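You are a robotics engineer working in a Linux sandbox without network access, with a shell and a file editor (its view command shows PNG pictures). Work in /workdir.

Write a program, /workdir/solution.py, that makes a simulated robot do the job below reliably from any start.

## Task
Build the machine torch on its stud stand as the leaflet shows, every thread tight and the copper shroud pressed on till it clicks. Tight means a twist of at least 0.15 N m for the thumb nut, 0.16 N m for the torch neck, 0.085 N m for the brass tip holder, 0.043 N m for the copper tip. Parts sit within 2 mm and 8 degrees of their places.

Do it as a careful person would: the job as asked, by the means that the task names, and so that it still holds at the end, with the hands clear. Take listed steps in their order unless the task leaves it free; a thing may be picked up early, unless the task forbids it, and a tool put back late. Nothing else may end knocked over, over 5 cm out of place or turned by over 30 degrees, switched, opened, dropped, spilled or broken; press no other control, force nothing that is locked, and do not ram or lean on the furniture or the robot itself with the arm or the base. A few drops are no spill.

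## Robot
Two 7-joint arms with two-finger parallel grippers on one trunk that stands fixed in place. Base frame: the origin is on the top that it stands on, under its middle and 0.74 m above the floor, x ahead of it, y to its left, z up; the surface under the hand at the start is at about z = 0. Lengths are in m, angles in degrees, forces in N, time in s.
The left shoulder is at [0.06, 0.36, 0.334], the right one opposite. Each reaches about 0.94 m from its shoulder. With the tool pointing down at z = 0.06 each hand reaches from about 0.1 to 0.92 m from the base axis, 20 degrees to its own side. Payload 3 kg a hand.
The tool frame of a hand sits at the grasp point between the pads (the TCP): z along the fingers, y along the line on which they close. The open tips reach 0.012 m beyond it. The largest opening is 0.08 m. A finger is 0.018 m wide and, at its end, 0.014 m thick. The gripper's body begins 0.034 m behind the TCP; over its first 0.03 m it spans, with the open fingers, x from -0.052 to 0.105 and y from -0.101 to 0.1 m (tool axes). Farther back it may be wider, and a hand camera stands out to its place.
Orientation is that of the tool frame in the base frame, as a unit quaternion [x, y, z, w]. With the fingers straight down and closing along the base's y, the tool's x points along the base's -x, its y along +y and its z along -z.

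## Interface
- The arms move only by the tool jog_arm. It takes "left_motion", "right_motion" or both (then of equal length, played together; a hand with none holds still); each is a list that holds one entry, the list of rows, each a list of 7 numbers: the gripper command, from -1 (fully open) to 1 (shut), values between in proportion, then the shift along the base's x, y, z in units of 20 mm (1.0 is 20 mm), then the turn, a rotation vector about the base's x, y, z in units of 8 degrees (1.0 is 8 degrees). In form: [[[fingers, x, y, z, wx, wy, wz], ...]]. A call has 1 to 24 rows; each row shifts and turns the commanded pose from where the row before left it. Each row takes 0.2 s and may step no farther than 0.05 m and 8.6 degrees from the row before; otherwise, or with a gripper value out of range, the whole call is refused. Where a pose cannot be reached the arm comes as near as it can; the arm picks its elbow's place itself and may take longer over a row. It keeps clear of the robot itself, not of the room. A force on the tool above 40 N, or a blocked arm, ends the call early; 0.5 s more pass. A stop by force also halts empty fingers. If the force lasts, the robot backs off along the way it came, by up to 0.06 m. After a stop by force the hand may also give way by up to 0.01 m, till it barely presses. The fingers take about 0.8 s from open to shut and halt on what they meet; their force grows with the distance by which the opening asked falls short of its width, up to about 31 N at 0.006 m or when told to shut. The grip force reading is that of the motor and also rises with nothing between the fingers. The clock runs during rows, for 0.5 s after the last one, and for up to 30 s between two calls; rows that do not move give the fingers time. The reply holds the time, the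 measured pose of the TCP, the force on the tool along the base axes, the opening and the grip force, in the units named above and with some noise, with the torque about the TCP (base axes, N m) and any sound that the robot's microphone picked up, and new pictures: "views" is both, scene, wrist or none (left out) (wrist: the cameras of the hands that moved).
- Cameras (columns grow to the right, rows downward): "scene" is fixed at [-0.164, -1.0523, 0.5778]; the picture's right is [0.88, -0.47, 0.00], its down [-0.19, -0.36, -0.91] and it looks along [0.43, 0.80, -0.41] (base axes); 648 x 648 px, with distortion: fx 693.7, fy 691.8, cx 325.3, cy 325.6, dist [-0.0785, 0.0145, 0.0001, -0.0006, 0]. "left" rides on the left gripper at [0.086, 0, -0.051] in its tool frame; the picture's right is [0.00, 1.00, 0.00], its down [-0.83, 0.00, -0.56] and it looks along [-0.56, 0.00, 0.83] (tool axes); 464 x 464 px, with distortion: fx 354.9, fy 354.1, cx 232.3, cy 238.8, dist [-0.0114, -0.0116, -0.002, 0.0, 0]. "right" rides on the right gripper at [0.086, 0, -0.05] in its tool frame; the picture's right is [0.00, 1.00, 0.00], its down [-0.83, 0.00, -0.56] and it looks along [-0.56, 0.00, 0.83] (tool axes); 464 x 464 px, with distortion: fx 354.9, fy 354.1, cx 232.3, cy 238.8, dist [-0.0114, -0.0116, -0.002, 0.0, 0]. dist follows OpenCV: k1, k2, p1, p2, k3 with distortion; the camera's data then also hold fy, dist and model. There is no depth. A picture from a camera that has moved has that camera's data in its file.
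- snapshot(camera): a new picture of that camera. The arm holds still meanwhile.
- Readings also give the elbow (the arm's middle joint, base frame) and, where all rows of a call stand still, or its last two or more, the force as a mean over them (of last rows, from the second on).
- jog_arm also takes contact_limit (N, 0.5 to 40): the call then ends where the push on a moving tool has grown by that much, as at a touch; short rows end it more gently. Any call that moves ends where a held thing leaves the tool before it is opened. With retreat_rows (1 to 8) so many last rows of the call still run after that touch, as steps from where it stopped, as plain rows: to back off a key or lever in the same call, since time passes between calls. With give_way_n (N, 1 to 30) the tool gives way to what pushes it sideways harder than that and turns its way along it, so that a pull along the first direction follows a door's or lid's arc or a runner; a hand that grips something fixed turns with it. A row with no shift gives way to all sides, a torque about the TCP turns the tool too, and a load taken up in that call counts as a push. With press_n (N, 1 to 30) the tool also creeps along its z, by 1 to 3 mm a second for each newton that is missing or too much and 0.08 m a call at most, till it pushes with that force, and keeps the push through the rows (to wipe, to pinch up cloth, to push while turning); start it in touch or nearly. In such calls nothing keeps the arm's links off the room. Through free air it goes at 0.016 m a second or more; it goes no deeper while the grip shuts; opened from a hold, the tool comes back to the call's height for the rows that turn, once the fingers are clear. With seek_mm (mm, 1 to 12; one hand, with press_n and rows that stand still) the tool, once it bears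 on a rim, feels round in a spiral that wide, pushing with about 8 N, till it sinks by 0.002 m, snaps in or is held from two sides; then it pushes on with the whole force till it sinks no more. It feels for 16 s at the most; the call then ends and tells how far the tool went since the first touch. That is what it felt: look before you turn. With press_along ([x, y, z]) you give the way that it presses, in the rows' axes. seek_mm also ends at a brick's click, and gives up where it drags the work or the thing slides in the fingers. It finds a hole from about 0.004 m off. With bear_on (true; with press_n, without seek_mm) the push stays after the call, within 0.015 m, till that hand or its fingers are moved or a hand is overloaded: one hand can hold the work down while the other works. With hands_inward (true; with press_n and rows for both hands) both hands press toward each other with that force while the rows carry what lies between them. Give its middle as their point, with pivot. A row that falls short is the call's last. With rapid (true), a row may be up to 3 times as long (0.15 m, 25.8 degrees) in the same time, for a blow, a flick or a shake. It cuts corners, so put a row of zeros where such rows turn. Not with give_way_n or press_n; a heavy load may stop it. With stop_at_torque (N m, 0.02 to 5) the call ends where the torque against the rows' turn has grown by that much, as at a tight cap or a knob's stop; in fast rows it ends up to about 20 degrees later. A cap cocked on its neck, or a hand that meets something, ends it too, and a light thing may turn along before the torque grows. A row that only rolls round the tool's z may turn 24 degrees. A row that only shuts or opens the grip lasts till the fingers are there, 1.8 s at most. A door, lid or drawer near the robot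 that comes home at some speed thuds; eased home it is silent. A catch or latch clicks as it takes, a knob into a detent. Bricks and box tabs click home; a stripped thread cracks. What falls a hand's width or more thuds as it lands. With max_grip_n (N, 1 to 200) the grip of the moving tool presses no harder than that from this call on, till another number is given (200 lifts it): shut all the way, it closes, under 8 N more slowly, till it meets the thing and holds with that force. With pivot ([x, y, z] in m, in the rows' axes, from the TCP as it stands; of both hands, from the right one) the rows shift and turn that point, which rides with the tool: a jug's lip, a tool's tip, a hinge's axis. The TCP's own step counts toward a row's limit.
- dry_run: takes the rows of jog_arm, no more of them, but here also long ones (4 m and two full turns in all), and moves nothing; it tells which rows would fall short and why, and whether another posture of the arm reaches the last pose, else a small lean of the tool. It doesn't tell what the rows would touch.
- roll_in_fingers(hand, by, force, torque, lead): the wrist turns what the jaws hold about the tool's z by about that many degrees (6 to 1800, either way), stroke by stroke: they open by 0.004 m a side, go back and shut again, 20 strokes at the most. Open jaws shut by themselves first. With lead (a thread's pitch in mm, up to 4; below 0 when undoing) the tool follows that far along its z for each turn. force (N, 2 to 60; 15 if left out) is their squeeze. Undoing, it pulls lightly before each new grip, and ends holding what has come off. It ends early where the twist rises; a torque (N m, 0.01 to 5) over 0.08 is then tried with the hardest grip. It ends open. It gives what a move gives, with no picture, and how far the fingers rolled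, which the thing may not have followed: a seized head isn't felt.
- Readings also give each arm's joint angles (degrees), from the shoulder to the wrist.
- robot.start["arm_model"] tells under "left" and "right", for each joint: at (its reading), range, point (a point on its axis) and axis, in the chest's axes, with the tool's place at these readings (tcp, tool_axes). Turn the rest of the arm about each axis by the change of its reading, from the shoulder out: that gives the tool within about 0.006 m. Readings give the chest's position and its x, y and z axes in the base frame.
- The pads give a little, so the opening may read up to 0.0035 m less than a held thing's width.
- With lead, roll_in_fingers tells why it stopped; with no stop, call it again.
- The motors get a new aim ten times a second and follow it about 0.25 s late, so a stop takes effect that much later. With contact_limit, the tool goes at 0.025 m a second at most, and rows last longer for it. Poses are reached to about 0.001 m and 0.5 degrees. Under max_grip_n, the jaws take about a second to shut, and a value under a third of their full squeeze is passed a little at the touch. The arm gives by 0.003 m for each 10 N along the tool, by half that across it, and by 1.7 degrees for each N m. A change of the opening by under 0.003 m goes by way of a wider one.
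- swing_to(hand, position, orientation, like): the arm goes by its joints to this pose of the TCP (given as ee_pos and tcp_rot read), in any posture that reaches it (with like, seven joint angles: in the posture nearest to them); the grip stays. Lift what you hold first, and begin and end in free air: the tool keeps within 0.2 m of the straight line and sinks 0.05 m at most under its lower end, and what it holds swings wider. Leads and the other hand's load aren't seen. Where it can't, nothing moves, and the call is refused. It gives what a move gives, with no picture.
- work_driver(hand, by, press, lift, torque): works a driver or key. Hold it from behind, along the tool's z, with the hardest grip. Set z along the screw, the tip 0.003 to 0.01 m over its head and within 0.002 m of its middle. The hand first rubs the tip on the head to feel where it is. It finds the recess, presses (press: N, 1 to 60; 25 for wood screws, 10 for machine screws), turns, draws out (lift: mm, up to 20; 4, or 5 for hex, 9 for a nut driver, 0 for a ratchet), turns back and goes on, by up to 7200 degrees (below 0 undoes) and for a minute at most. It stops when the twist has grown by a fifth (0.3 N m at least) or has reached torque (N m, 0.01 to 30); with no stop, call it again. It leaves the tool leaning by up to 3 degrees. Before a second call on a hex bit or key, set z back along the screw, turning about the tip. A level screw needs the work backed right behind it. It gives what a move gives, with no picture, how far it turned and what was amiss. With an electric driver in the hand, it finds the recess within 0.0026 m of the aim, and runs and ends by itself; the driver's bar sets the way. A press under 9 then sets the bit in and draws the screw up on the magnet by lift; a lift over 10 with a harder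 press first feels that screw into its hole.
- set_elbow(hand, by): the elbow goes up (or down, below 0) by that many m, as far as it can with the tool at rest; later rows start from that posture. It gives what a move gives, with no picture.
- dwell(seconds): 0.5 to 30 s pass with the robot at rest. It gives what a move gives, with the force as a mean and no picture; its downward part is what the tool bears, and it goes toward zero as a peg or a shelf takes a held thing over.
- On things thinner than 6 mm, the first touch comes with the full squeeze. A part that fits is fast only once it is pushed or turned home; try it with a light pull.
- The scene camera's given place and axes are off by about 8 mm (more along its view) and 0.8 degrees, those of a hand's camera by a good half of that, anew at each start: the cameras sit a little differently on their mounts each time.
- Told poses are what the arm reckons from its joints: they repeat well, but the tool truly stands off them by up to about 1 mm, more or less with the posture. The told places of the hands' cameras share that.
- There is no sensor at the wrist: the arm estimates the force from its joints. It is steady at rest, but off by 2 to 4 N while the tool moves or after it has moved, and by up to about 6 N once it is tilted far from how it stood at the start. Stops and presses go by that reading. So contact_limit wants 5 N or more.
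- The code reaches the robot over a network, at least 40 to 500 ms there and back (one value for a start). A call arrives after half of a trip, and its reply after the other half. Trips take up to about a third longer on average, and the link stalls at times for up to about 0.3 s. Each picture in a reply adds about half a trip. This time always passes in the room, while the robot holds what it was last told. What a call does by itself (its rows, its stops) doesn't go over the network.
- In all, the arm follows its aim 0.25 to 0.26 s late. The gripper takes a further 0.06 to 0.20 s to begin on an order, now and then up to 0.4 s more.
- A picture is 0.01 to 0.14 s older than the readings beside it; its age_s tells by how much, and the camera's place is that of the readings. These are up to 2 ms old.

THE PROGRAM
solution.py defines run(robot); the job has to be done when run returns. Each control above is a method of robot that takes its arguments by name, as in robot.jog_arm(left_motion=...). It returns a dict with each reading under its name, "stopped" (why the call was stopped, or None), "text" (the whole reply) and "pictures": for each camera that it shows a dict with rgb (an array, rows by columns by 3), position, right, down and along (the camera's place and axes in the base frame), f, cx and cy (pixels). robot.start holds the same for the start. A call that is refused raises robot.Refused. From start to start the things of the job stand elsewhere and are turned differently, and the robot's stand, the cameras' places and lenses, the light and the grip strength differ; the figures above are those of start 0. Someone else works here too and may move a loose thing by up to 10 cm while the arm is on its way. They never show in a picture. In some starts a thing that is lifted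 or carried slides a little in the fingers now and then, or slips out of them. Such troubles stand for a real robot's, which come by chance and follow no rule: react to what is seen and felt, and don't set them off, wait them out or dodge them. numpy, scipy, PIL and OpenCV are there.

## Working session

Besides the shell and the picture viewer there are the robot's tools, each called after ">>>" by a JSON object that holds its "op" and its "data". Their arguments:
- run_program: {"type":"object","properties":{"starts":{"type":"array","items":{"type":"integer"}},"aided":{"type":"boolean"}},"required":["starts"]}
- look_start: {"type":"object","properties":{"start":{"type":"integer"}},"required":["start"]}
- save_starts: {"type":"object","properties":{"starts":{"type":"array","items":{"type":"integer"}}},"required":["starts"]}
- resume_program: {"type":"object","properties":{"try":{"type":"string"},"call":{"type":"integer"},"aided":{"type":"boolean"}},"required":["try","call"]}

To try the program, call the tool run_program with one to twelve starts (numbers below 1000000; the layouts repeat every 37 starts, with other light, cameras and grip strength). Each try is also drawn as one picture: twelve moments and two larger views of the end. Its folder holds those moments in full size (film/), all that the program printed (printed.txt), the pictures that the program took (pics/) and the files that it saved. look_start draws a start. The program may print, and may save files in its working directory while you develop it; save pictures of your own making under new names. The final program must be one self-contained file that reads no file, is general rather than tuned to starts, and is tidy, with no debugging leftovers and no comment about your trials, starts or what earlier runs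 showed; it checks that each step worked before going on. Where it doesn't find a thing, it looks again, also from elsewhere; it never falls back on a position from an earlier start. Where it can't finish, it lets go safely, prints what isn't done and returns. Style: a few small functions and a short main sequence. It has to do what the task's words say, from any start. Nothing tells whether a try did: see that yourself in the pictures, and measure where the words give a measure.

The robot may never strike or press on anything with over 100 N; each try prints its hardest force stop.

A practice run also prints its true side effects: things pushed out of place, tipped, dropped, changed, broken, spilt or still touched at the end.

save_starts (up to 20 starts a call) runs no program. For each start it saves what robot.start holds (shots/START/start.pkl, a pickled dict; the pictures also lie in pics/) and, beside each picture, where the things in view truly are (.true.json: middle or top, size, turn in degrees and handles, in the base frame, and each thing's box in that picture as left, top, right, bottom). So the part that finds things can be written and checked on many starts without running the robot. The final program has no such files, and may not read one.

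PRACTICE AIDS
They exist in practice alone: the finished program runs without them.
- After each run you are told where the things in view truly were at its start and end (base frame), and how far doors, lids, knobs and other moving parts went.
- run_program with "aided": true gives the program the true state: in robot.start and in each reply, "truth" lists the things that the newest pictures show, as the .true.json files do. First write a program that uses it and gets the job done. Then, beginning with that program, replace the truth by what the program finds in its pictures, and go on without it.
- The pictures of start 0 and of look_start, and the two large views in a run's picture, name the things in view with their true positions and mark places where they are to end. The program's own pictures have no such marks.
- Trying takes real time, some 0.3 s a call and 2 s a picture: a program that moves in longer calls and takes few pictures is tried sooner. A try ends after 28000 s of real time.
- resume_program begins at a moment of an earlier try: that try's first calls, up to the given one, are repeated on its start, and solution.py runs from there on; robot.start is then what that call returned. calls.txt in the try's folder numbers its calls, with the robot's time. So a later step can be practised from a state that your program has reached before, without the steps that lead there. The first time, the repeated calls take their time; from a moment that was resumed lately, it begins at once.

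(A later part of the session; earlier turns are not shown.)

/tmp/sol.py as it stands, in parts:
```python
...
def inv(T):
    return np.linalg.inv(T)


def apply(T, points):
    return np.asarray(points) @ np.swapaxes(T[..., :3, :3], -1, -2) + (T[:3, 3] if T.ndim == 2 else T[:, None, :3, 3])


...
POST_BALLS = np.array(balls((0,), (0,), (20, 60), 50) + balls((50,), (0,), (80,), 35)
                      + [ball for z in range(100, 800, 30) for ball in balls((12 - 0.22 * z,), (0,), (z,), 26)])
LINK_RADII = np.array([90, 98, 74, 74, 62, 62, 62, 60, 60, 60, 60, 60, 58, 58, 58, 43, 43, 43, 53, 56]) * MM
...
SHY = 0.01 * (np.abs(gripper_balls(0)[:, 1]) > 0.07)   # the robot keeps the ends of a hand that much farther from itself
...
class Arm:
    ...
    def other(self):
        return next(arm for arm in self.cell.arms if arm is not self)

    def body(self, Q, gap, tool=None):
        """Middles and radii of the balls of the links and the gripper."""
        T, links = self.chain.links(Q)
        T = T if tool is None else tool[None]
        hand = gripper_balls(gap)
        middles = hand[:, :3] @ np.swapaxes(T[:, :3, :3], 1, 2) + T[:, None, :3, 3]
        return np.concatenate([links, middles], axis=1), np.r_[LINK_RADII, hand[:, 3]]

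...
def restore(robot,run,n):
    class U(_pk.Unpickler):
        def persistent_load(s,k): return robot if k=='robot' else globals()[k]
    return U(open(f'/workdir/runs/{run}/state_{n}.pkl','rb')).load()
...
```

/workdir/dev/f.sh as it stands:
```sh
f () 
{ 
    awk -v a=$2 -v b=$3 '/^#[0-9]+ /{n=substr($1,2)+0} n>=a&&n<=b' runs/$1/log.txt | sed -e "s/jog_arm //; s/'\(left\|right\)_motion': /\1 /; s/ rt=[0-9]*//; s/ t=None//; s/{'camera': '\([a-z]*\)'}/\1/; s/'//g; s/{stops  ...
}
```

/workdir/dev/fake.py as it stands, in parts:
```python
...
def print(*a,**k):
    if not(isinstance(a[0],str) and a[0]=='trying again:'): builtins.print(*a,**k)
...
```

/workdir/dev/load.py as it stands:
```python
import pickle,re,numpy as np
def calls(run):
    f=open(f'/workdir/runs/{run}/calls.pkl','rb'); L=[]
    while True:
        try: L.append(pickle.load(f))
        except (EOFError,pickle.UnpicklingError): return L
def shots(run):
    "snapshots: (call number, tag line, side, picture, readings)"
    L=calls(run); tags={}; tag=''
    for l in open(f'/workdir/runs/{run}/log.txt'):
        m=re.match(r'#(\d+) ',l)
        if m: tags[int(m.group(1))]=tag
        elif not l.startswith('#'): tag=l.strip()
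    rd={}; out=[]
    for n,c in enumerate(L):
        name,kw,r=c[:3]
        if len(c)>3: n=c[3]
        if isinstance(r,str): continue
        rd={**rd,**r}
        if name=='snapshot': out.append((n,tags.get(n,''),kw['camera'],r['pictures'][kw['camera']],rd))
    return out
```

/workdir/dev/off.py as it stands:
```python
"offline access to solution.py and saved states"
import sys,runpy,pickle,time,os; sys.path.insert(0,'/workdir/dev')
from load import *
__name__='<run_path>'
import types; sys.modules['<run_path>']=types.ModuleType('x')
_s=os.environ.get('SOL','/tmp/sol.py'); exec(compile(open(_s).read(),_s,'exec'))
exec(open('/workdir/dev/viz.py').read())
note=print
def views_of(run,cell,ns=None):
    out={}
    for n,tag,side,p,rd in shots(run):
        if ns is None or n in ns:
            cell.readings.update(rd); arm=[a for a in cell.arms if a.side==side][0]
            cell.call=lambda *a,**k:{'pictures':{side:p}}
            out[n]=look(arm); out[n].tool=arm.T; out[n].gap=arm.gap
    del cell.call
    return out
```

```bash
cd /workdir; . dev/f.sh; f 030_start87 758 768 120; grep -a "^#768 \|^#796 \|^#824 \|^#852 " runs/030_start87/log.txt | cut -c200-700;  f 030_start87 835 885 170 | grep -av "snapshot"; cat > /tmp/t.py <<'E'
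exec(open('/workdir/dev/off.py').read())
run='030_start87'
cell=restore(None,run,745)[0]
C={c[3]:c for c in calls(run) if not isinstance(c[2],str)}
for i in (766,768,796,824,852):
    cell.readings.update(C[i][2])
    arm=cell.arms[0]
    P,r=arm.body(arm.q,arm.gap); P=P[0]; r=r+np.r_[0*LINK_RADII,SHY]
    O,ro=arm.other.body(arm.other.q,arm.other.gap); O=np.vstack([O[0],POST_BALLS[:,:3]]); ro=np.r_[ro,POST_BALLS[:,3]]
    D=np.linalg.norm(P[7:,None]-O,axis=2)-r[7:,None]-ro
    a,b=np.unravel_index(D.argmin(),D.shape)
    print(i,arm.q,arm.other.q,round(D.min()*1000,1),a+7,b,(P[a+7]*1000).round(),(O[b]*1000).round(),(apply(inv(arm.T),P[a+7])*1000).round())
E
python3 /tmp/t.py
```

```text
#758 t=1084.3 swing_to left[83, -8, -8, 142, -127, 18, -44] p=[0.1731, -0.153, 0.292] F=[-0.2, 4.2, -3.2] M=[-0.42, -0.1
#759 t=1086.7 swing_to left[78, 1, -4, 128, -57, 35, -60] p=[0.2646, -0.2003, 0.3117] F=[-1.9, 2.1, -3.0] M=[-0.26, -0.4
#760 t=1089.1 swing_to left[74, 11, -2, 114, 12, 52, -76] p=[0.2266, -0.2208, 0.2761] F=[2.3, 2.1, -1.9] M=[-0.22, 0.24,
#761 t=1090.5 swing_to left[77, 34, 0, 101, 14, 41, -74] p=[0.2009, -0.3011, 0.1356] F=[0.3, 2.8, 0.8] M=[-0.35, 0.17, 0
#762 t=1091.2 {left 1x[0.06, 0.0, -0.0, 0.0, 0.0, 0.0, -0.0]} p=[0.2009, -0.301, 0.136] F=[0.0, 3.4, 0.6] M=[-0.4, 0.14,
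#763 t=1093.0 swing_to left[76, 34, 0, 102, 13, 41, -119] p=[0.2016, -0.3003, 0.1352] F=[-0.5, 1.5, -0.2] M=[-0.17, -0.1
#764 snapshot left   
#765 t=1094.9 swing_to left[76, 34, 0, 102, 13, 41, -74] p=[0.2016, -0.3003, 0.1354] F=[0.7, 1.4, -1.7] M=[-0.24, 0.12, 
#766 t=1095.6 {left 1x[0.06, -0.006, -0.014, 0.047, -0.014, 0.021, 0.011]} p=[0.2011, -0.3004, 0.1363] F=[-0.2, 1.2, -0.
#767 snapshot left   
   home_in 0.65 0.65 [-0.2 -0.6  0.2] [ 0.   0.  -0.8] <1 0 -1 t0/0>
#768 t=1096.8 {left 2x[0.06, -0.154, -0.141, -1.103, 0.0, 0.0, -0.048]} p=[0.1961, -0.3059, 0.1006] F=[-1.2, 2.6, -0.4] 
MISHAP the left hand is held up
ut of reach, approached as far as the arm can': "row 2 (row 2: the arm would meet the robot's body; short by 0.008 m and 0.0 degrees)"} 
 0.0N  {'left hand out of reach, approached as far as the arm can': "row 1 (row 1: the arm would meet the robot's body; short by 0.003 m and 0.0 degrees)"} 
0N  {'left hand out of reach, approached as far as the arm can': "row 1 (row 1: the arm would meet the robot's body; short by 0.007 m and 0.0 degrees)"} 
 0.1N   
#835 t=1198.3 swing_to left[88, 19, -4, 128, -137, 30, -25] p=[0.1387, -0.2301, 0.1521] F=[-0.8, 4.1, -1.9] M=[-0.32, -0.05, 0.11] g=0.0437 0.1N   
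   refresh torch neck True 0.46 [ 187.2 -312.2   41.6] [ 0.1  0.4 -0.4] 0 <1 1 -1 t0/0>
PICK torch neck left 6.1 -20.0 [-1.4  0.  68.2] 20
#837 t=1202.5 {left 1x[0.06, 0.0, 0.0, 0.0, 0.0, 0.0, 0.0]} p=[0.1388, -0.2299, 0.1522] F=[-1.4, 3.0, -1.1] M=[-0.21, -0.05, 0.18] g=0.0377 0.1N   
#838 t=1204.9 swing_to left[75, -23, -7, 147, -109, 9, -69] p=[0.1939, -0.1102, 0.3727] F=[-0.4, 2.3, -3.5] M=[-0.31, -0.15, 0.15] g=0.0377 0.0N   
#839 t=1206.9 swing_to left[52, 3, 20, 127, -55, 29, -77] p=[0.2726, -0.2099, 0.3038] F=[-1.3, 1.3, -0.1] M=[-0.03, -0.09, 0.3] g=0.0377 0.1N   
#840 t=1209.0 swing_to left[31, 30, 44, 107, 0, 50, -87] p=[0.2259, -0.2565, 0.2185] F=[1.0, 1.7, 0.4] M=[-0.17, 0.12, 0.03] g=0.0377 0.1N   
#841 t=1210.2 swing_to left[41, 43, 38, 98, -7, 45, -83] p=[0.2119, -0.3019, 0.1383] F=[0.1, 2.2, 0.7] M=[-0.23, 0.0, 0.07] g=0.0377 0.0N   
#842 t=1210.9 {left 1x[0.06, 0.0, -0.0, 0.0, 0.0, 0.0, -0.0]} p=[0.2121, -0.3016, 0.1386] F=[0.3, 1.5, 0.4] M=[-0.19, 0.02, 0.03] g=0.0377 0.0N   
#843 t=1212.7 swing_to left[40, 43, 39, 99, -8, 45, -38] p=[0.2127, -0.3011, 0.1388] F=[1.7, -0.1, 0.9] M=[-0.03, 0.25, -0.1] g=0.0377 0.1N   
#845 t=1214.6 swing_to left[40, 43, 39, 99, -8, 45, -83] p=[0.2129, -0.3012, 0.1392] F=[1.0, 1.6, 1.9] M=[-0.19, 0.05, 0.04] g=0.0377 0.1N   
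#846 t=1215.4 {left 1x[0.06, -0.028, -0.025, -0.023, 0.01, 0.008, -0.002]} p=[0.2124, -0.3024, 0.1381] F=[0.4, 0.5, 0.4] M=[-0.1, 0.04, 0.07] g=0.0377 0.1N   
   home_in 0.63 0.59 [-0.2 -0.4  0.1] [-0.   0.  -0.9] <1 0 -1 t0/0>
#848 t=1216.6 {left 2x[0.06, -0.359, -0.158, -1.055, -0.0, 0.0, -0.056]} p=[0.1977, -0.3091, 0.0958] F=[1.1, 1.6, 2.0] M=[-0.13, 0.01, 0.16] g=0.0377 0.1N   
   home_in 0.62 0.62 [-0.2 -0.5  0.2] [-0.   0.  -1.1] <1 0 -1 t0/0>
#850 t=1218.2 {left 1x[0.06, -0.288, -0.114, -0.842, -0.0, 0.0, -0.032], contact_limit: 10} p=[0.1922, -0.3111, 0.0792] F=[2.6, 0.6, 2.2] M=[-0.09, 0.31, 0.07] g=0.0377 0
#851 t=1219.1 {left 1x[0.06, -0.192, -0.073, -0.564, -0.0, 0.0, -0.0], contact_limit: 8} p=[0.1897, -0.3119, 0.0724] F=[1.5, 2.4, 0.0] M=[-0.37, 0.23, 0.09] g=0.0377 0.1N
#852 t=1219.8 {left 1x[0.06, -0.068, -0.014, -0.222, -0.017, 0.009, 0.021], contact_limit: 8} p=[0.1888, -0.3115, 0.0707] F=[3.0, 2.2, 1.1] M=[-0.26, 0.31, 0.1] g=0.0377 
MISHAP the left hand is held up
#853 t=1220.8 {left 1x[-0.092, 0.0, 0.0, 0.0, 0.0, 0.0, 0.0]} p=[0.1889, -0.3115, 0.0706] F=[3.0, 2.5, 0.9] M=[-0.29, 0.32, 0.11] g=0.0437 0.0N   
#854 t=1221.7 {left 2x[-0.092, 0.48, 0.182, 1.41, 0.0, 0.0, 0.0]} p=[0.2087, -0.3045, 0.127] F=[1.2, 0.9, -0.4] M=[-0.16, 0.17, 0.04] g=0.0437 0.0N   
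#855 t=1224.9 swing_to left[47, 44, 21, 97, 31, 61, -20] p=[0.2239, -0.2473, 0.0887] F=[0.3, 1.2, 1.1] M=[-0.14, -0.07, 0.09] g=0.0437 0.1N   
#856 t=1227.1 swing_to left[54, 43, 2, 96, 73, 77, 42] p=[0.2678, -0.2658, 0.1373] F=[-0.6, 4.9, 0.7] M=[-0.28, 0.05, 0.36] g=0.0437 0.0N   
#857 t=1228.0 swing_to left[54, 48, 2, 94, 73, 76, 39] p=[0.2679, -0.266, 0.0972] F=[-0.9, 4.1, 1.0] M=[-0.18, -0.01, 0.51] g=0.0437 0.0N   
#859 t=1229.7 swing_to left[56, 43, 0, 96, 74, 77, 41] p=[0.2677, -0.2658, 0.1369] F=[2.4, 4.3, 0.0] M=[-0.25, 0.23, 0.17] g=0.0437 0.1N   
#860 t=1232.0 swing_to left[65, 26, -2, 111, 7, 57, 13] p=[0.3079, -0.1495, 0.1321] F=[0.9, 1.2, -0.5] M=[-0.18, 0.15, 0.04] g=0.0437 0.0N   
#861 t=1234.3 swing_to left[75, 9, -5, 127, -61, 37, -15] p=[0.3173, -0.1752, 0.2457] F=[1.4, 2.2, -3.2] M=[-0.15, -0.13, -0.14] g=0.0437 0.0N   
#862 t=1236.7 swing_to left[84, -8, -9, 142, -128, 18, -44] p=[0.1737, -0.1528, 0.2918] F=[0.6, 3.0, -3.8] M=[-0.41, -0.06, 0.06] g=0.0437 0.0N   
#863 t=1238.2 swing_to left[88, 19, -4, 128, -137, 30, -25] p=[0.1387, -0.2295, 0.1519] F=[0.1, 3.5, -0.7] M=[-0.22, 0.16, 0.09] g=0.0437 0.0N   
   refresh torch neck True 0.49 [ 187.4 -312.2   41.5] [ 0.4  0.5 -0.2] 0 <1 1 -1 t0/0>
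PICK torch neck left 11.3 -20.0 [-5.4  0.  62.2] 20
#865 t=1243.9 {left 1x[0.06, 0.0, 0.0, 0.0, 0.0, 0.0, 0.0]} p=[0.1388, -0.2296, 0.1519] F=[-0.4, 2.9, -0.6] M=[-0.23, 0.13, 0.21] g=0.0377 0.1N   
#866 t=1246.3 swing_to left[75, -23, -8, 148, -108, 9, -70] p=[0.1936, -0.1092, 0.3711] F=[-0.8, 1.8, -2.8] M=[-0.25, -0.11, 0.18] g=0.0377 0.0N   
#867 t=1248.3 swing_to left[51, 4, 20, 127, -55, 29, -79] p=[0.2743, -0.2084, 0.299] F=[0.0, 3.4, -1.0] M=[-0.34, -0.1, -0.03] g=0.0377 0.1N   
#868 t=1250.3 swing_to left[30, 31, 44, 107, -1, 50, -88] p=[0.2293, -0.2546, 0.2131] F=[2.2, 1.5, -1.3] M=[-0.08, 0.26, 0.06] g=0.0377 0.0N   
#869 t=1251.4 swing_to left[40, 44, 38, 98, -7, 45, -84] p=[0.217, -0.3012, 0.1327] F=[4.2, 2.0, 1.6] M=[-0.28, 0.42, -0.02] g=0.0377 0.1N   
#870 t=1252.1 {left 1x[0.06, 0.0, -0.0, -0.0, 0.0, 0.0, -0.0]} p=[0.2167, -0.3007, 0.132] F=[1.6, 1.6, 1.1] M=[-0.25, 0.18, -0.01] g=0.0377 0.0N   
#871 t=1254.0 swing_to left[40, 44, 39, 98, -8, 45, -38] p=[0.2171, -0.3012, 0.1324] F=[0.6, 1.2, 0.1] M=[-0.13, 0.15, -0.05] g=0.0377 0.0N   
#873 t=1255.8 swing_to left[40, 44, 39, 98, -8, 45, -84] p=[0.2175, -0.3007, 0.1326] F=[0.2, 1.3, 0.8] M=[-0.08, 0.16, 0.09] g=0.0377 0.0N   
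#874 t=1256.6 {left 1x[0.06, -0.033, -0.011, -0.01, -0.003, 0.011, 0.004]} p=[0.2165, -0.3005, 0.1327] F=[0.6, 1.8, -0.1] M=[-0.14, 0.22, 0.11] g=0.0377 0.0N   
   home_in 0.59 0.55 [ 0.3 -0.1  0.8] [-0.   0.  -0.8] <2 1 -1 t0/0>
#876 t=1257.8 {left 2x[0.06, -0.35, -0.146, -1.037, -0.0, 0.0, -0.052]} p=[0.2022, -0.3067, 0.0911] F=[2.5, -0.1, -0.1] M=[-0.19, 0.36, 0.01] g=0.0377 0.1N   
   home_in 0.6 0.59 [ 0.1 -0.2  0.7] [-0.   0.  -1.1] <2 1 -1 t0/0>
#878 t=1259.4 {left 1x[0.06, -0.294, -0.117, -0.85, -0.0, 0.0, -0.028], contact_limit: 10} p=[0.1955, -0.3091, 0.0736] F=[0.8, 2.0, 0.2] M=[-0.23, 0.19, 0.15] g=0.0377 0.
#879 t=1260.4 {left 1x[0.06, -0.193, -0.071, -0.564, -0.0, -0.0, 0.0], contact_limit: 8} p=[0.1925, -0.3104, 0.062] F=[1.2, 1.2, 2.0] M=[-0.1, 0.15, 0.1] g=0.0377 0.0N   
#880 t=1261.6 {left 1x[1.0, 0.0, 0.0, 0.0, 0.0, 0.0, 0.0], max_grip_n: 31} p=[0.1923, -0.3103, 0.063] F=[1.4, 1.1, 0.8] M=[-0.07, 0.21, 0.07] g=0.0263 29.4N   
#881 t=1262.5 {left 2x[1.0, -0.008, 0.006, 0.388, -0.002, 0.001, 0.012]} p=[0.1923, -0.3099, 0.0773] F=[0.7, -0.8, -2.6] M=[0.03, 0.11, -0.1] g=0.0263 29.2N   
#882 t=1263.5 {left 2x[1.0, 0.241, 0.09, 0.705, 0.0, -0.0, 0.0]} p=[0.2016, -0.3066, 0.1062] F=[0.0, 1.1, -2.4] M=[-0.04, 0.02, 0.02] g=0.0263 29.5N   
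   check_grip 0.52 0.58 [-0.4  0.2  0. ] [-0.6  0.1  0.2] -0.0  <2 0 -0 t0/0>
#884 t=1266.3 swing_to left[50, 18, 19, 128, -15, 29, -26] p=[0.2623, -0.1745, 0.1502] F=[-1.2, -0.5, -3.0] M=[-0.01, -0.12, 0.04] g=0.0263 29.3N   
#885 t=1268.4 swing_to left[59, -11, -1, 158, -19, 14, 31] p=[0.2863, -0.0238, 0.2146] F=[-0.9, 0.8, -3.0] M=[-0.13, -0.18, -0.01] g=0.0263 29.5N   
766 [ 74.4  33.8   2.4 101.5  11.4  41.  -72.5] [-86.5  10.   -2.9 120.1   0.6  49.9 -76. ] 14.0 123 6 [ 223. -283.  299.] [ 130. -356.  334.] [  -0.    0. -165.]
768 [ 74.3  38.2   3.2 100.1  11.2  38.  -72.7] [-86.5   9.9  -2.9 120.1   0.6  49.9 -76. ] 11.6 18 6 [ 117. -231.  313.] [ 130. -356.  334.] [ -51. -107. -207.]
796 [ 45.2  52.   35.5  93.7 -10.4  43.3 -88.9] [-86.4  10.   -3.  120.1   0.6  49.9 -76. ] 27.3 18 6 [ 167. -225.  290.] [ 130. -356.  334.] [ -78.  -90. -207.]
824 [ 44.4  52.5  36.7  92.6 -12.2  45.7 -91.6] [-86.4   9.9  -3.  120.1   0.6  49.9 -76. ] 24.9 18 6 [ 170. -227.  294.] [ 130. -356.  334.] [ -82.  -86. -207.]
852 [ 44.   51.3  36.4  96.1 -12.   39.7 -81.1] [-86.3  10.   -3.1 120.1   0.6  49.9 -76. ] 28.6 116 2 [ 168. -320.  125.] [  60. -360.  140.] [-40.   0. -44.]
```

```bash
cd /workdir; . dev/f.sh; tail -5 runs/030_start93/printed.txt | cut -c1-200; f 030_start93 128 141 250; echo; grep -an MISHAP -B9 runs/030_start93/log.txt | sed -n '11,34p' | sed -e "s/jog_arm //; s/ rt=[0-9]*//; s/'//g" | cut -c1-260; echo; grep -an MISHAP -B9 runs/030_start109/log.txt | sed -e "s/jog_arm //; s/ rt=[0-9]*//; s/'//g" | cut -c1-260
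```

```text
trying again: the spring housing is not where it was
trying again: the right hand is held up
trying again: the neck plate slipped out of the fingers
the torch is built
#128 t=216.9 swing_to right[49, -5, 0, 165, 0, 20, -41] p=[0.2905, -0.0932, 0.1161] F=[0.0, 1.9, 0.3] M=[-0.25, 0.07, -0.11] g=0.0494 26.8N   
#129 t=217.7 {right 1x[1.0, -0.03, -0.032, -0.009, 0.004, 0.012, -0.035]} p=[0.2905, -0.0933, 0.1164] F=[1.0, 1.6, 1.4] M=[-0.27, 0.32, 0.05] g=0.0494 27.1N   
#130 snapshot right   
   check_grip 0.72 0.77 [ 0.   0.1 -0.3] [ 0.1  0.1 -0.4] -0.1  <-1 1 -0 t0/0>
   aim 2 0.73 [-0.1  0.3 -0. ] [-0.  -0.  -0.2]
#131 t=219.4 {right 1x[1.0, -0.0, 0.015, -0.001, 0.005, -0.0, -0.024]} p=[0.2904, -0.0934, 0.1161] F=[0.9, 1.5, 0.7] M=[-0.2, 0.31, 0.09] g=0.0494 26.9N   
#132 t=220.2 {right 1x[1.0, 0.0, 0.0, -0.8, -0.0, -0.0, 0.0]} p=[0.2895, -0.0933, 0.1005] F=[-0.6, 1.2, -0.6] M=[-0.21, 0.17, 0.01] g=0.0494 26.8N   
#133 snapshot right   
   check_grip 0.62 0.71 [ 0.   0.  -0.1] [ 0.2  0.  -0.1] -0.1  <-1 1 -0 t0/0>
   aim 3 0.68 [-0.1  0.3  0. ] [-0.  -0.  -0.2]
#134 t=222.1 {right 1x[1.0, -0.002, -0.001, -0.148, 0.0, -0.0, -0.002]} p=[0.2898, -0.0932, 0.0974] F=[-0.5, 2.2, -0.1] M=[-0.35, 0.09, 0.02] g=0.0494 26.9N   
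#135 t=227.5 {right 24x[1.0, 0.0, 0.0, -0.117, 0.0, 0.0, -0.0], contact_limit: 6} p=[0.2903, -0.0933, 0.0423] F=[-1.4, 0.0, -0.6] M=[-0.23, -0.13, 0.0] g=0.0494 27.0N   
#136 t=228.5 {right 2x[1.0, 0.0, 0.0, -0.117, 0.0, 0.0, -0.0], contact_limit: 6} p=[0.2903, -0.0931, 0.0375] F=[1.3, 2.3, -0.4] M=[-0.43, 0.37, -0.18] g=0.0494 26.9N   
#137 t=230.1 {right 9x[1.0, 0.0, 0.0, -0.047, 0.0, 0.0, -0.0], contact_limit: 6} p=[0.2901, -0.0936, 0.0344] F=[-1.3, 2.4, 0.0] M=[-0.33, 0.08, 0.01] g=0.0494 27.4N STOP 5 (right hand): the force on the tool passed its limit at 40 N (the readings are
#138 t=230.9 {right 1x[1, 0, 0, 0, 0, 0, 0]} p=[0.2902, -0.0935, 0.0344] F=[-1.5, 1.8, 1.1] M=[-0.26, 0.02, -0.01] g=0.0494 27.2N   
   lower 2.8 of 62.8 [0. 0.]
#139 t=232.1 {right 1x[-0.478, 0.0, 0.0, 0.0, 0.0, 0.0, 0.0]} p=[0.2902, -0.0935, 0.0343] F=[-1.7, 2.3, 1.5] M=[-0.32, -0.02, 0.02] g=0.0595 0.1N   
#140 t=233.1 {right 2x[-0.478, 0.001, -0.0, 0.375, 0.0, 0.0, 0.0]} p=[0.2898, -0.0939, 0.0492] F=[0.5, 0.6, 0.4] M=[-0.21, 0.22, -0.16] g=0.0595 0.0N   
#141 t=234.1 {right 2x[-0.478, 0.003, -0.0, 1.125, 0.0, 0.0, 0.0]} p=[0.2901, -0.0936, 0.0942] F=[-0.5, 2.0, -0.5] M=[-0.22, 0.11, 0.0] g=0.0595 0.2N   

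--
442-#341 t=517.5 swing_to right[65, 10, -2, 148, 6, 27, 109] p=[0.2552, 0.0209, 0.0908] F=[-0.7, 0.4, -0.3] M=[-0.16, 0.13, 0.0] g=0.0199 0.1N  {stops so far: 1, the hardest at 40 N} 
443-#342 t=518.3 {right_motion: 1x[0.5, 0.008, -0.004, 0.007, -0.017, -0.003, -0.032]} p=[0.2552, 0.0209, 0.0907] F=[-0.8, 0.6, -0.2] M=[-0.16, 0.11, -0.04] g=0.0199 0.0N  {stops so far: 1, the hardest at 40 N} 
444-#343 t=None snapshot {camera: right}   
445-   home_in 0.35 0.3 [-0.1  0.6 -0.7] [-0.  -0.  -0.1] <-0 1 -1 t90/90>
446-#344 t=519.7 {right_motion: 2x[0.5, -0.084, -0.049, -1.139, -0.0, -0.0, -0.006]} p=[0.2514, 0.0185, 0.0449] F=[-2.4, 0.7, 0.3] M=[-0.17, -0.09, -0.14] g=0.0199 0.0N  {stops so far: 1, the hardest at 40 N} 
447-#345 t=None snapshot {camera: right}   
448-   home_in 0.4 0.53 [ 0.   0.5 -0.3] [ 0.  0. -0.] <-0 1 -0 t90/90>
449-#346 t=521.5 {right_motion: 1x[0.5, -0.059, -0.055, -0.872, 0.0, 0.0, 0.012], contact_limit: 10} p=[0.2504, 0.0176, 0.0273] F=[0.3, 0.2, 1.0] M=[-0.16, 0.04, 0.05] g=0.0199 0.1N  {stops so far: 1, the hardest at 40 N} 
450-#347 t=522.6 {right_motion: 1x[0.5, -0.044, -0.034, -0.597, -0.0, 0.0, -0.0], contact_limit: 8} p=[0.2508, 0.0182, 0.0267] F=[-1.0, 2.4, 1.4] M=[-0.24, 0.0, -0.08] g=0.0199 0.0N STOP 1 (right hand): TOUCH {stops so far: 1, the hardest at 40 N} 
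451:MISHAP the right hand is held up
--
560-#434 t=644.7 {right_motion: 2x[-0.478, -0.003, -0.007, -1.11, -0.0, -0.0, 0.002]} p=[0.3835, 0.1484, 0.0658] F=[-2.3, 1.4, 1.6] M=[-0.32, -0.13, -0.06] g=0.0589 0.0N  {stops so far: 1, the hardest at 40 N} 
561-#435 t=None snapshot {camera: right}   
562-   home_in 0.72 0.72 [-0.1 -0.3  0.5] [-0.  -0.  -0.1] <-1 1 -0 t0/1>
563-#436 t=646.7 {right_motion: 1x[-0.478, 0.002, 0.001, -0.907, -0.0, -0.0, -0.016], contact_limit: 10} p=[0.3832, 0.1479, 0.0474] F=[-0.5, 1.2, 0.0] M=[-0.29, 0.0, -0.1] g=0.0589 0.1N  {stops so far: 1, the hardest at 40 N} 
564-#437 t=647.8 {right_motion: 1x[-0.478, 0.0, -0.0, -0.6, 0.0, -0.0, 0.0], contact_limit: 8} p=[0.3834, 0.1479, 0.0372] F=[-1.7, 1.1, 3.1] M=[-0.22, -0.28, 0.09] g=0.0589 0.0N  {stops so far: 1, the hardest at 40 N} 
565-#438 t=648.6 {right_motion: 1x[-0.478, -0.019, -0.004, -0.07, -0.008, -0.012, -0.007], contact_limit: 8} p=[0.3833, 0.1479, 0.0369] F=[-1.4, -1.2, 5.6] M=[-0.37, -0.3, 0.06] g=0.0589 0.1N  {stops so far: 1, the hardest at 40 N} 
566-#439 t=650.1 {right_motion: 1x[1.0, 0.0, 0.0, 0.0, 0.0, 0.0, 0.0], max_grip_n: 31} p=[0.3834, 0.1486, 0.0371] F=[-0.4, 1.1, 5.9] M=[-0.22, -0.09, -0.1] g=0.0498 26.5N  {stops so far: 1, the hardest at 40 N} 
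567-#440 t=652.2 {right_motion: 3x[1.0, 0.006, 0.013, 0.438, -0.0, -0.017, 0.002]} p=[0.3824, 0.1488, 0.063] F=[-1.2, 1.1, 1.1] M=[-0.18, -0.04, -0.18] g=0.0 21.4N STOP 3 (right hand): the held thing left the tool {stops so far: 1, the hardest at 40 N} 
568-#441 t=653.0 {right_motion: 1x[1, 0, 0, 0, 0, 0, 0]} p=[0.3825, 0.1489, 0.063] F=[-1.2, 1.5, 0.2] M=[-0.18, -0.04, -0.17] g=0.0 20.9N  {stops so far: 1, the hardest at 40 N} 
569:MISHAP the neck plate slipped out of the fingers

318-   home_in 0.62 0.61 [ 0.6 -0.  -1.2] [ 0.2 -0.   0. ] <0 1 -2 t7/7>
319-#252 t=397.8 {left_motion: 2x[-0.478, -0.12, -0.009, -1.147, 0.012, -0.001, 0.001]} p=[0.481, 0.1824, 0.0614] F=[-1.7, 1.0, -0.2] M=[-0.39, -0.49, -0.02] g=0.0587 0.1N   
320-#253 t=None snapshot {camera: left}   
321-   home_in 0.61 0.59 [ 0.6  0.1 -0.9] [ 0.3  0.  -0. ] <0 1 -1 t7/7>
322-#254 t=399.7 {left_motion: 1x[-0.478, -0.105, 0.001, -0.88, 0.018, 0.006, -0.005], contact_limit: 10} p=[0.4782, 0.1821, 0.0435] F=[-1.3, 0.9, 0.1] M=[-0.24, -0.31, -0.06] g=0.0587 0.1N   
323-#255 t=400.9 {left_motion: 1x[-0.478, -0.072, 0.001, -0.596, -0.0, -0.0, -0.0], contact_limit: 8} p=[0.4778, 0.1824, 0.0327] F=[-0.6, 1.9, -0.6] M=[-0.29, -0.14, -0.02] g=0.0587 0.1N   
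324-#256 t=402.1 {left_motion: 1x[1.0, 0.0, 0.0, 0.0, 0.0, 0.0, 0.0], max_grip_n: 31} p=[0.4776, 0.1824, 0.0323] F=[-0.7, 1.7, -0.7] M=[-0.29, -0.34, -0.07] g=0.0499 31.7N   
325-#257 t=405.1 {left_motion: 11x[1.0, 0.003, 0.001, 0.547, -0.003, 0.001, 0.002]} p=[0.4779, 0.1822, 0.1443] F=[-1.1, 0.1, -0.1] M=[-0.16, -0.22, 0.05] g=0.0 4.8N STOP 11 (left hand): the held thing left the tool  
326-#258 t=405.9 {left_motion: 1x[1, 0, 0, 0, 0, 0, 0]} p=[0.4779, 0.182, 0.144] F=[-1.0, 0.4, -0.1] M=[-0.13, -0.21, 0.04] g=0.0 5.0N   
327:MISHAP the spring housing slipped out of the fingers
--
869-#673 t=1034.9 swing_to right[24, 0, 5, 167, -1, 13, -57] p=[0.3546, -0.1973, 0.0895] F=[-0.9, 1.0, -0.1] M=[-0.08, 0.02, 0.01] g=0.0301 0.0N   
870-#674 t=1035.8 {right_motion: 1x[0.257, -0.008, -0.002, 0.005, 0.021, 0.027, 0.01]} p=[0.3545, -0.1973, 0.0894] F=[-0.7, 0.9, 0.1] M=[-0.09, 0.03, 0.01] g=0.0301 0.0N   
871-#675 t=None snapshot {camera: right}   
872-   home_in 0.61 0.5 [0.3 0.4 0.1] [-0.   0.  -0.7] <0 0 0 t90/90>
873-#676 t=1037.4 {right_motion: 2x[0.257, 0.01, 0.009, -1.123, -0.0, 0.0, -0.043]} p=[0.3542, -0.1971, 0.044] F=[-0.3, 0.4, 0.1] M=[0.06, 0.01, 0.1] g=0.0301 0.0N   
874-#677 t=None snapshot {camera: right}   
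875-   home_in 0.52 0.45 [ 0.2  0.4 -0.1] [-0.   0.  -0.4] <0 0 0 t90/90>
876-#678 t=1039.2 {right_motion: 1x[0.257, -0.009, 0.001, -0.908, -0.0, 0.0, 0.035], contact_limit: 10} p=[0.3543, -0.1967, 0.0253] F=[-0.1, 0.5, 1.3] M=[0.06, 0.18, -0.03] g=0.0301 0.1N   
877-#679 t=1040.3 {right_motion: 1x[0.257, -0.0, -0.0, -0.6, -0.0, 0.0, 0.0], contact_limit: 8} p=[0.3543, -0.1965, 0.0234] F=[0.0, 0.7, -0.4] M=[0.03, 0.02, -0.12] g=0.0301 0.1N STOP 1 (right hand): TOUCH  
878:MISHAP the right hand is held up
```

```bash
cd /workdir; . dev/f.sh; f 030_start100 350 378 250; f 030_start109 1160 1172 250
```

```text
#350 snapshot right   
   in place 0.74 [ 0.6 -0.6 -1.6] 3.2 <-1 -2 -2 t3/0>
CHECKPOINT mount neck plate cpu=117 350
#351 t=510.2 swing_to right[32, -7, -33, 156, -40, 25, -127] p=[0.4814, -0.3626, 0.1672] F=[0.5, 0.1, 1.2] M=[0.0, 0.13, 0.04] g=0.0198 0.0N   
#352 t=512.3 swing_to right[-12, 2, -17, 138, -20, 37, -127] p=[0.4941, -0.6187, 0.2094] F=[0.9, 1.2, 0.1] M=[-0.1, 0.19, 0.08] g=0.0198 0.1N   
#353 t=514.6 swing_to right[-56, 10, 0, 120, 0, 50, -127] p=[0.3818, -0.8315, 0.2399] F=[0.1, 0.4, 0.7] M=[-0.02, 0.04, 0.04] g=0.0198 0.2N   
#354 t=517.4 swing_to left[-54, 7, 18, 134, 0, 39, -53] p=[0.4757, 0.6583, 0.1862] F=[-1.9, 0.6, -0.4] M=[-0.03, -0.19, -0.01] g=0.0198 0.1N   
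#355 t=519.3 swing_to left[-18, 3, 35, 149, 0, 29, -103] p=[0.4802, 0.2284, 0.1395] F=[-0.7, -0.6, 0.2] M=[0.04, -0.14, 0.13] g=0.0198 0.0N   
#356 snapshot left   
#357 t=523.6 swing_to left[21, -3, 0, 158, 1, 24, -10] p=[0.4314, 0.2173, 0.1389] F=[-0.4, 0.1, -0.5] M=[-0.02, -0.06, 0.01] g=0.0198 0.1N   
#358 snapshot left   
   refresh neck plate True 0.53 [461.1 199.3  18.9] [-0.4 -0.   1.3] 0 <0 -1 -0 t0/0>
PICK neck plate left 1.4 0.0 [ 0.  0. 24.] 0
#359 t=526.8 {left 1x[-0.478, 0.0, 0.0, 0.0, 0.0, 0.0, 0.0]} p=[0.4314, 0.2172, 0.1389] F=[-0.5, 0.0, -0.1] M=[-0.01, -0.04, -0.01] g=0.0587 0.1N   
#360 t=527.9 swing_to left[22, 9, 0, 150, 0, 21, -12] p=[0.4614, 0.2001, 0.099] F=[-2.2, -1.6, -0.4] M=[0.23, -0.3, 0.06] g=0.0587 0.1N   
#361 t=528.7 {left 1x[-0.478, 0.0, -0.0, 0.0, 0.0, 0.0, 0.0]} p=[0.4612, 0.2001, 0.0991] F=[-2.1, -1.2, -0.3] M=[0.18, -0.25, 0.04] g=0.0587 0.1N   
#362 t=531.4 swing_to left[21, 8, 0, 150, 0, 21, 68] p=[0.4604, 0.2, 0.099] F=[-0.6, -0.8, -0.4] M=[0.05, -0.05, 0.03] g=0.0587 0.0N   
#363 snapshot left   
#364 t=534.1 swing_to left[21, 8, 0, 150, 0, 21, -12] p=[0.4607, 0.2005, 0.0987] F=[-1.4, 0.2, -0.1] M=[0.03, -0.17, -0.03] g=0.0587 0.1N   
#365 t=534.9 {left 1x[-0.478, 0.03, -0.034, 0.018, 0.034, 0.013, -0.017]} p=[0.4613, 0.1992, 0.0997] F=[-1.3, 0.3, -0.7] M=[0.0, -0.16, -0.04] g=0.0587 0.0N   
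#366 snapshot left   
   home_in 0.73 0.7 [-0.1  0.3 -0.9] [-0.  -0.   0.2] <0 -0 -1 t0/0>
#367 t=536.4 {left 2x[-0.478, -0.002, 0.008, -1.148, -0.0, -0.0, 0.012]} p=[0.4611, 0.1997, 0.0533] F=[-0.9, -0.8, 0.4] M=[0.0, -0.17, 0.08] g=0.0587 0.0N   
#368 snapshot left   
   home_in 0.65 0.5 [-0.2  0.2 -0.7] [-0.  -0.   0.2] <-0 -0 -1 t0/0>
#369 t=538.3 {left 1x[-0.478, -0.005, -0.005, -0.887, -0.0, -0.0, -0.003], contact_limit: 10} p=[0.4614, 0.1998, 0.0356] F=[-0.1, -0.5, 0.9] M=[0.09, -0.01, 0.01] g=0.0587 0.1N   
#370 t=539.4 {left 1x[-0.478, 0.0, -0.0, -0.6, 0.0, -0.0, 0.0], contact_limit: 8} p=[0.4611, 0.1998, 0.024] F=[-3.0, -0.3, 3.8] M=[-0.01, -0.21, 0.11] g=0.0587 0.3N   
#371 t=540.3 {left 1x[1.0, 0.0, 0.0, 0.0, 0.0, 0.0, 0.0], max_grip_n: 31} p=[0.4604, 0.1998, 0.0242] F=[-1.5, -0.7, -0.3] M=[0.07, -0.22, 0.2] g=0.0538 0.1N STOP 1 (left hand): the force on the tool passed its limit at 40 N (the readings are from aft
#372 t=541.1 {left 1x[-0.478, 0.0, 0.0, 0.0, 0.0, 0.0, 0.0]} p=[0.4604, 0.1998, 0.0241] F=[-1.0, -0.5, -0.5] M=[0.07, -0.19, 0.18] g=0.0589 0.2N   
MISHAP the fingers did not shut on the neck plate
#373 t=542.1 {left 1x[-0.622, 0.0, 0.0, 0.0, 0.0, 0.0, 0.0]} p=[0.4604, 0.1998, 0.0241] F=[-1.4, -0.5, -0.5] M=[0.05, -0.21, 0.15] g=0.0649 0.1N   
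#374 t=543.2 {left 3x[-0.622, 0.004, 0.005, 1.0, 0.0, 0.0, 0.0]} p=[0.4604, 0.1996, 0.0841] F=[0.1, 0.5, -3.0] M=[0.01, 0.08, 0.09] g=0.0649 0.1N   
#375 t=546.2 swing_to left[19, -2, 0, 156, 3, 25, -44] p=[0.4439, 0.2305, 0.1398] F=[-0.6, -1.0, -1.5] M=[0.12, -0.07, -0.02] g=0.0649 0.2N   
#376 snapshot left   
#377 t=549.8 swing_to left[18, 5, 0, 145, 3, 31, -134] p=[0.4917, 0.2174, 0.1402] F=[-2.2, 0.8, -0.4] M=[0.01, -0.16, 0.05] g=0.0649 0.0N   
#378 snapshot left   
   refresh neck plate True 0.52 [461.4 199.   19.3] [ 0.5 -0.6  1. ] 0 <0 -1 0 t0/0>
PICK neck plate left 2.9 0.0 [ 0.  0. 28.] 0
#1160 t=1758.9 {right 1x[1.0, 0.003, -0.011, 0.018, 0.024, -0.027, -0.02]} p=[0.3352, -0.1049, 0.2153] F=[-0.7, 3.7, -5.2] M=[0.18, 0.41, 0.18] g=0.0196 20.8N   
#1161 snapshot right   
   check_grip 0.45 0.69 [ 0.  -0.4 -0.3] [-0.3 -0.5  0.3] 5.2 TURNED <-0 1 0 t5/4>
   aim 2 0.62 [ 1.  -0.6  0.6] [-0.   -0.   -0.17]
#1162 t=1760.4 {right 2x[1.0, -1.007, 0.56, -0.211, 0.161, 0.28, -0.012]} p=[0.2955, -0.0825, 0.207] F=[-2.5, 2.9, -4.7] M=[0.26, 0.46, 0.07] g=0.0196 20.7N   
#1163 t=1761.3 {right 1x[1.0, 0.0, 0.0, -0.8, 0.0, -0.0, -0.0]} p=[0.2957, -0.0826, 0.191] F=[-2.4, 2.5, -4.9] M=[0.18, 0.53, 0.0] g=0.0196 20.7N   
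#1164 snapshot right   
   check_grip 0.52 0.55 [-0.2  0.3  0. ] [-0.1  0.3  0.1] 0.7  <-0 1 1 t0/1>
   aim 3 0.56 [ 0.8 -0.5  0.3] [-0.    0.   -0.22]
#1165 t=1762.8 {right 1x[1.0, -0.004, 0.018, -0.161, 0.001, 0.001, -0.006]} p=[0.2958, -0.0826, 0.1883] F=[-2.1, 2.2, -5.0] M=[0.2, 0.61, -0.01] g=0.0196 20.9N   
#1166 t=1765.4 {right 10x[1.0, 0.0, 0.0, -0.112, 0.0, 0.0, 0.0], contact_limit: 6} p=[0.2955, -0.0819, 0.1656] F=[-3.7, 2.0, -4.5] M=[0.15, 0.64, 0.12] g=0.0196 20.5N   
#1167 t=1767.5 {right 7x[1.0, 0.0, 0.0, -0.052, 0.0, 0.0, 0.0], contact_limit: 6} p=[0.2954, -0.082, 0.1611] F=[-3.8, 1.4, 2.9] M=[0.11, 0.65, 0.03] g=0.0196 20.5N   
   lower 0.3 of 23.9 [0.3 0.3]
#1168 t=1769.4 {right 1x[0.257, 0.0, 0.0, 0.0, 0.0, 0.0, 0.0]} p=[0.2954, -0.082, 0.161] F=[-2.4, 2.3, -5.5] M=[0.18, 0.58, 0.0] g=0.0294 0.1N   
#1169 t=1770.5 {right 2x[0.257, 0.324, -0.187, 0.031, 0.0, 0.0, 0.0]} p=[0.3082, -0.0892, 0.1601] F=[-2.9, 2.9, -5.2] M=[0.12, 0.75, 0.06] g=0.0294 0.2N   
#1170 t=1771.5 {right 2x[0.257, 0.971, -0.561, 0.094, 0.0, 0.0, 0.0]} p=[0.3477, -0.112, 0.164] F=[-3.4, 2.5, -4.9] M=[0.23, 0.6, -0.12] g=0.0294 0.0N  {the right wrist leant on something, up to 4 N: } 
#1171 snapshot right   
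   in place 0.58 [0.8 0.  0.4] 1.7 <-0 1 0 t2/0>
CHECKPOINT mount copper tip cpu=214 1171
#1172 t=1774.3 swing_to right[20, 18, 2, 140, 23, 61, -171] p=[0.359, -0.1813, 0.0725] F=[-0.6, 2.2, 0.2] M=[-0.18, -0.1, 0.11] g=0.0294 0.0N   
```

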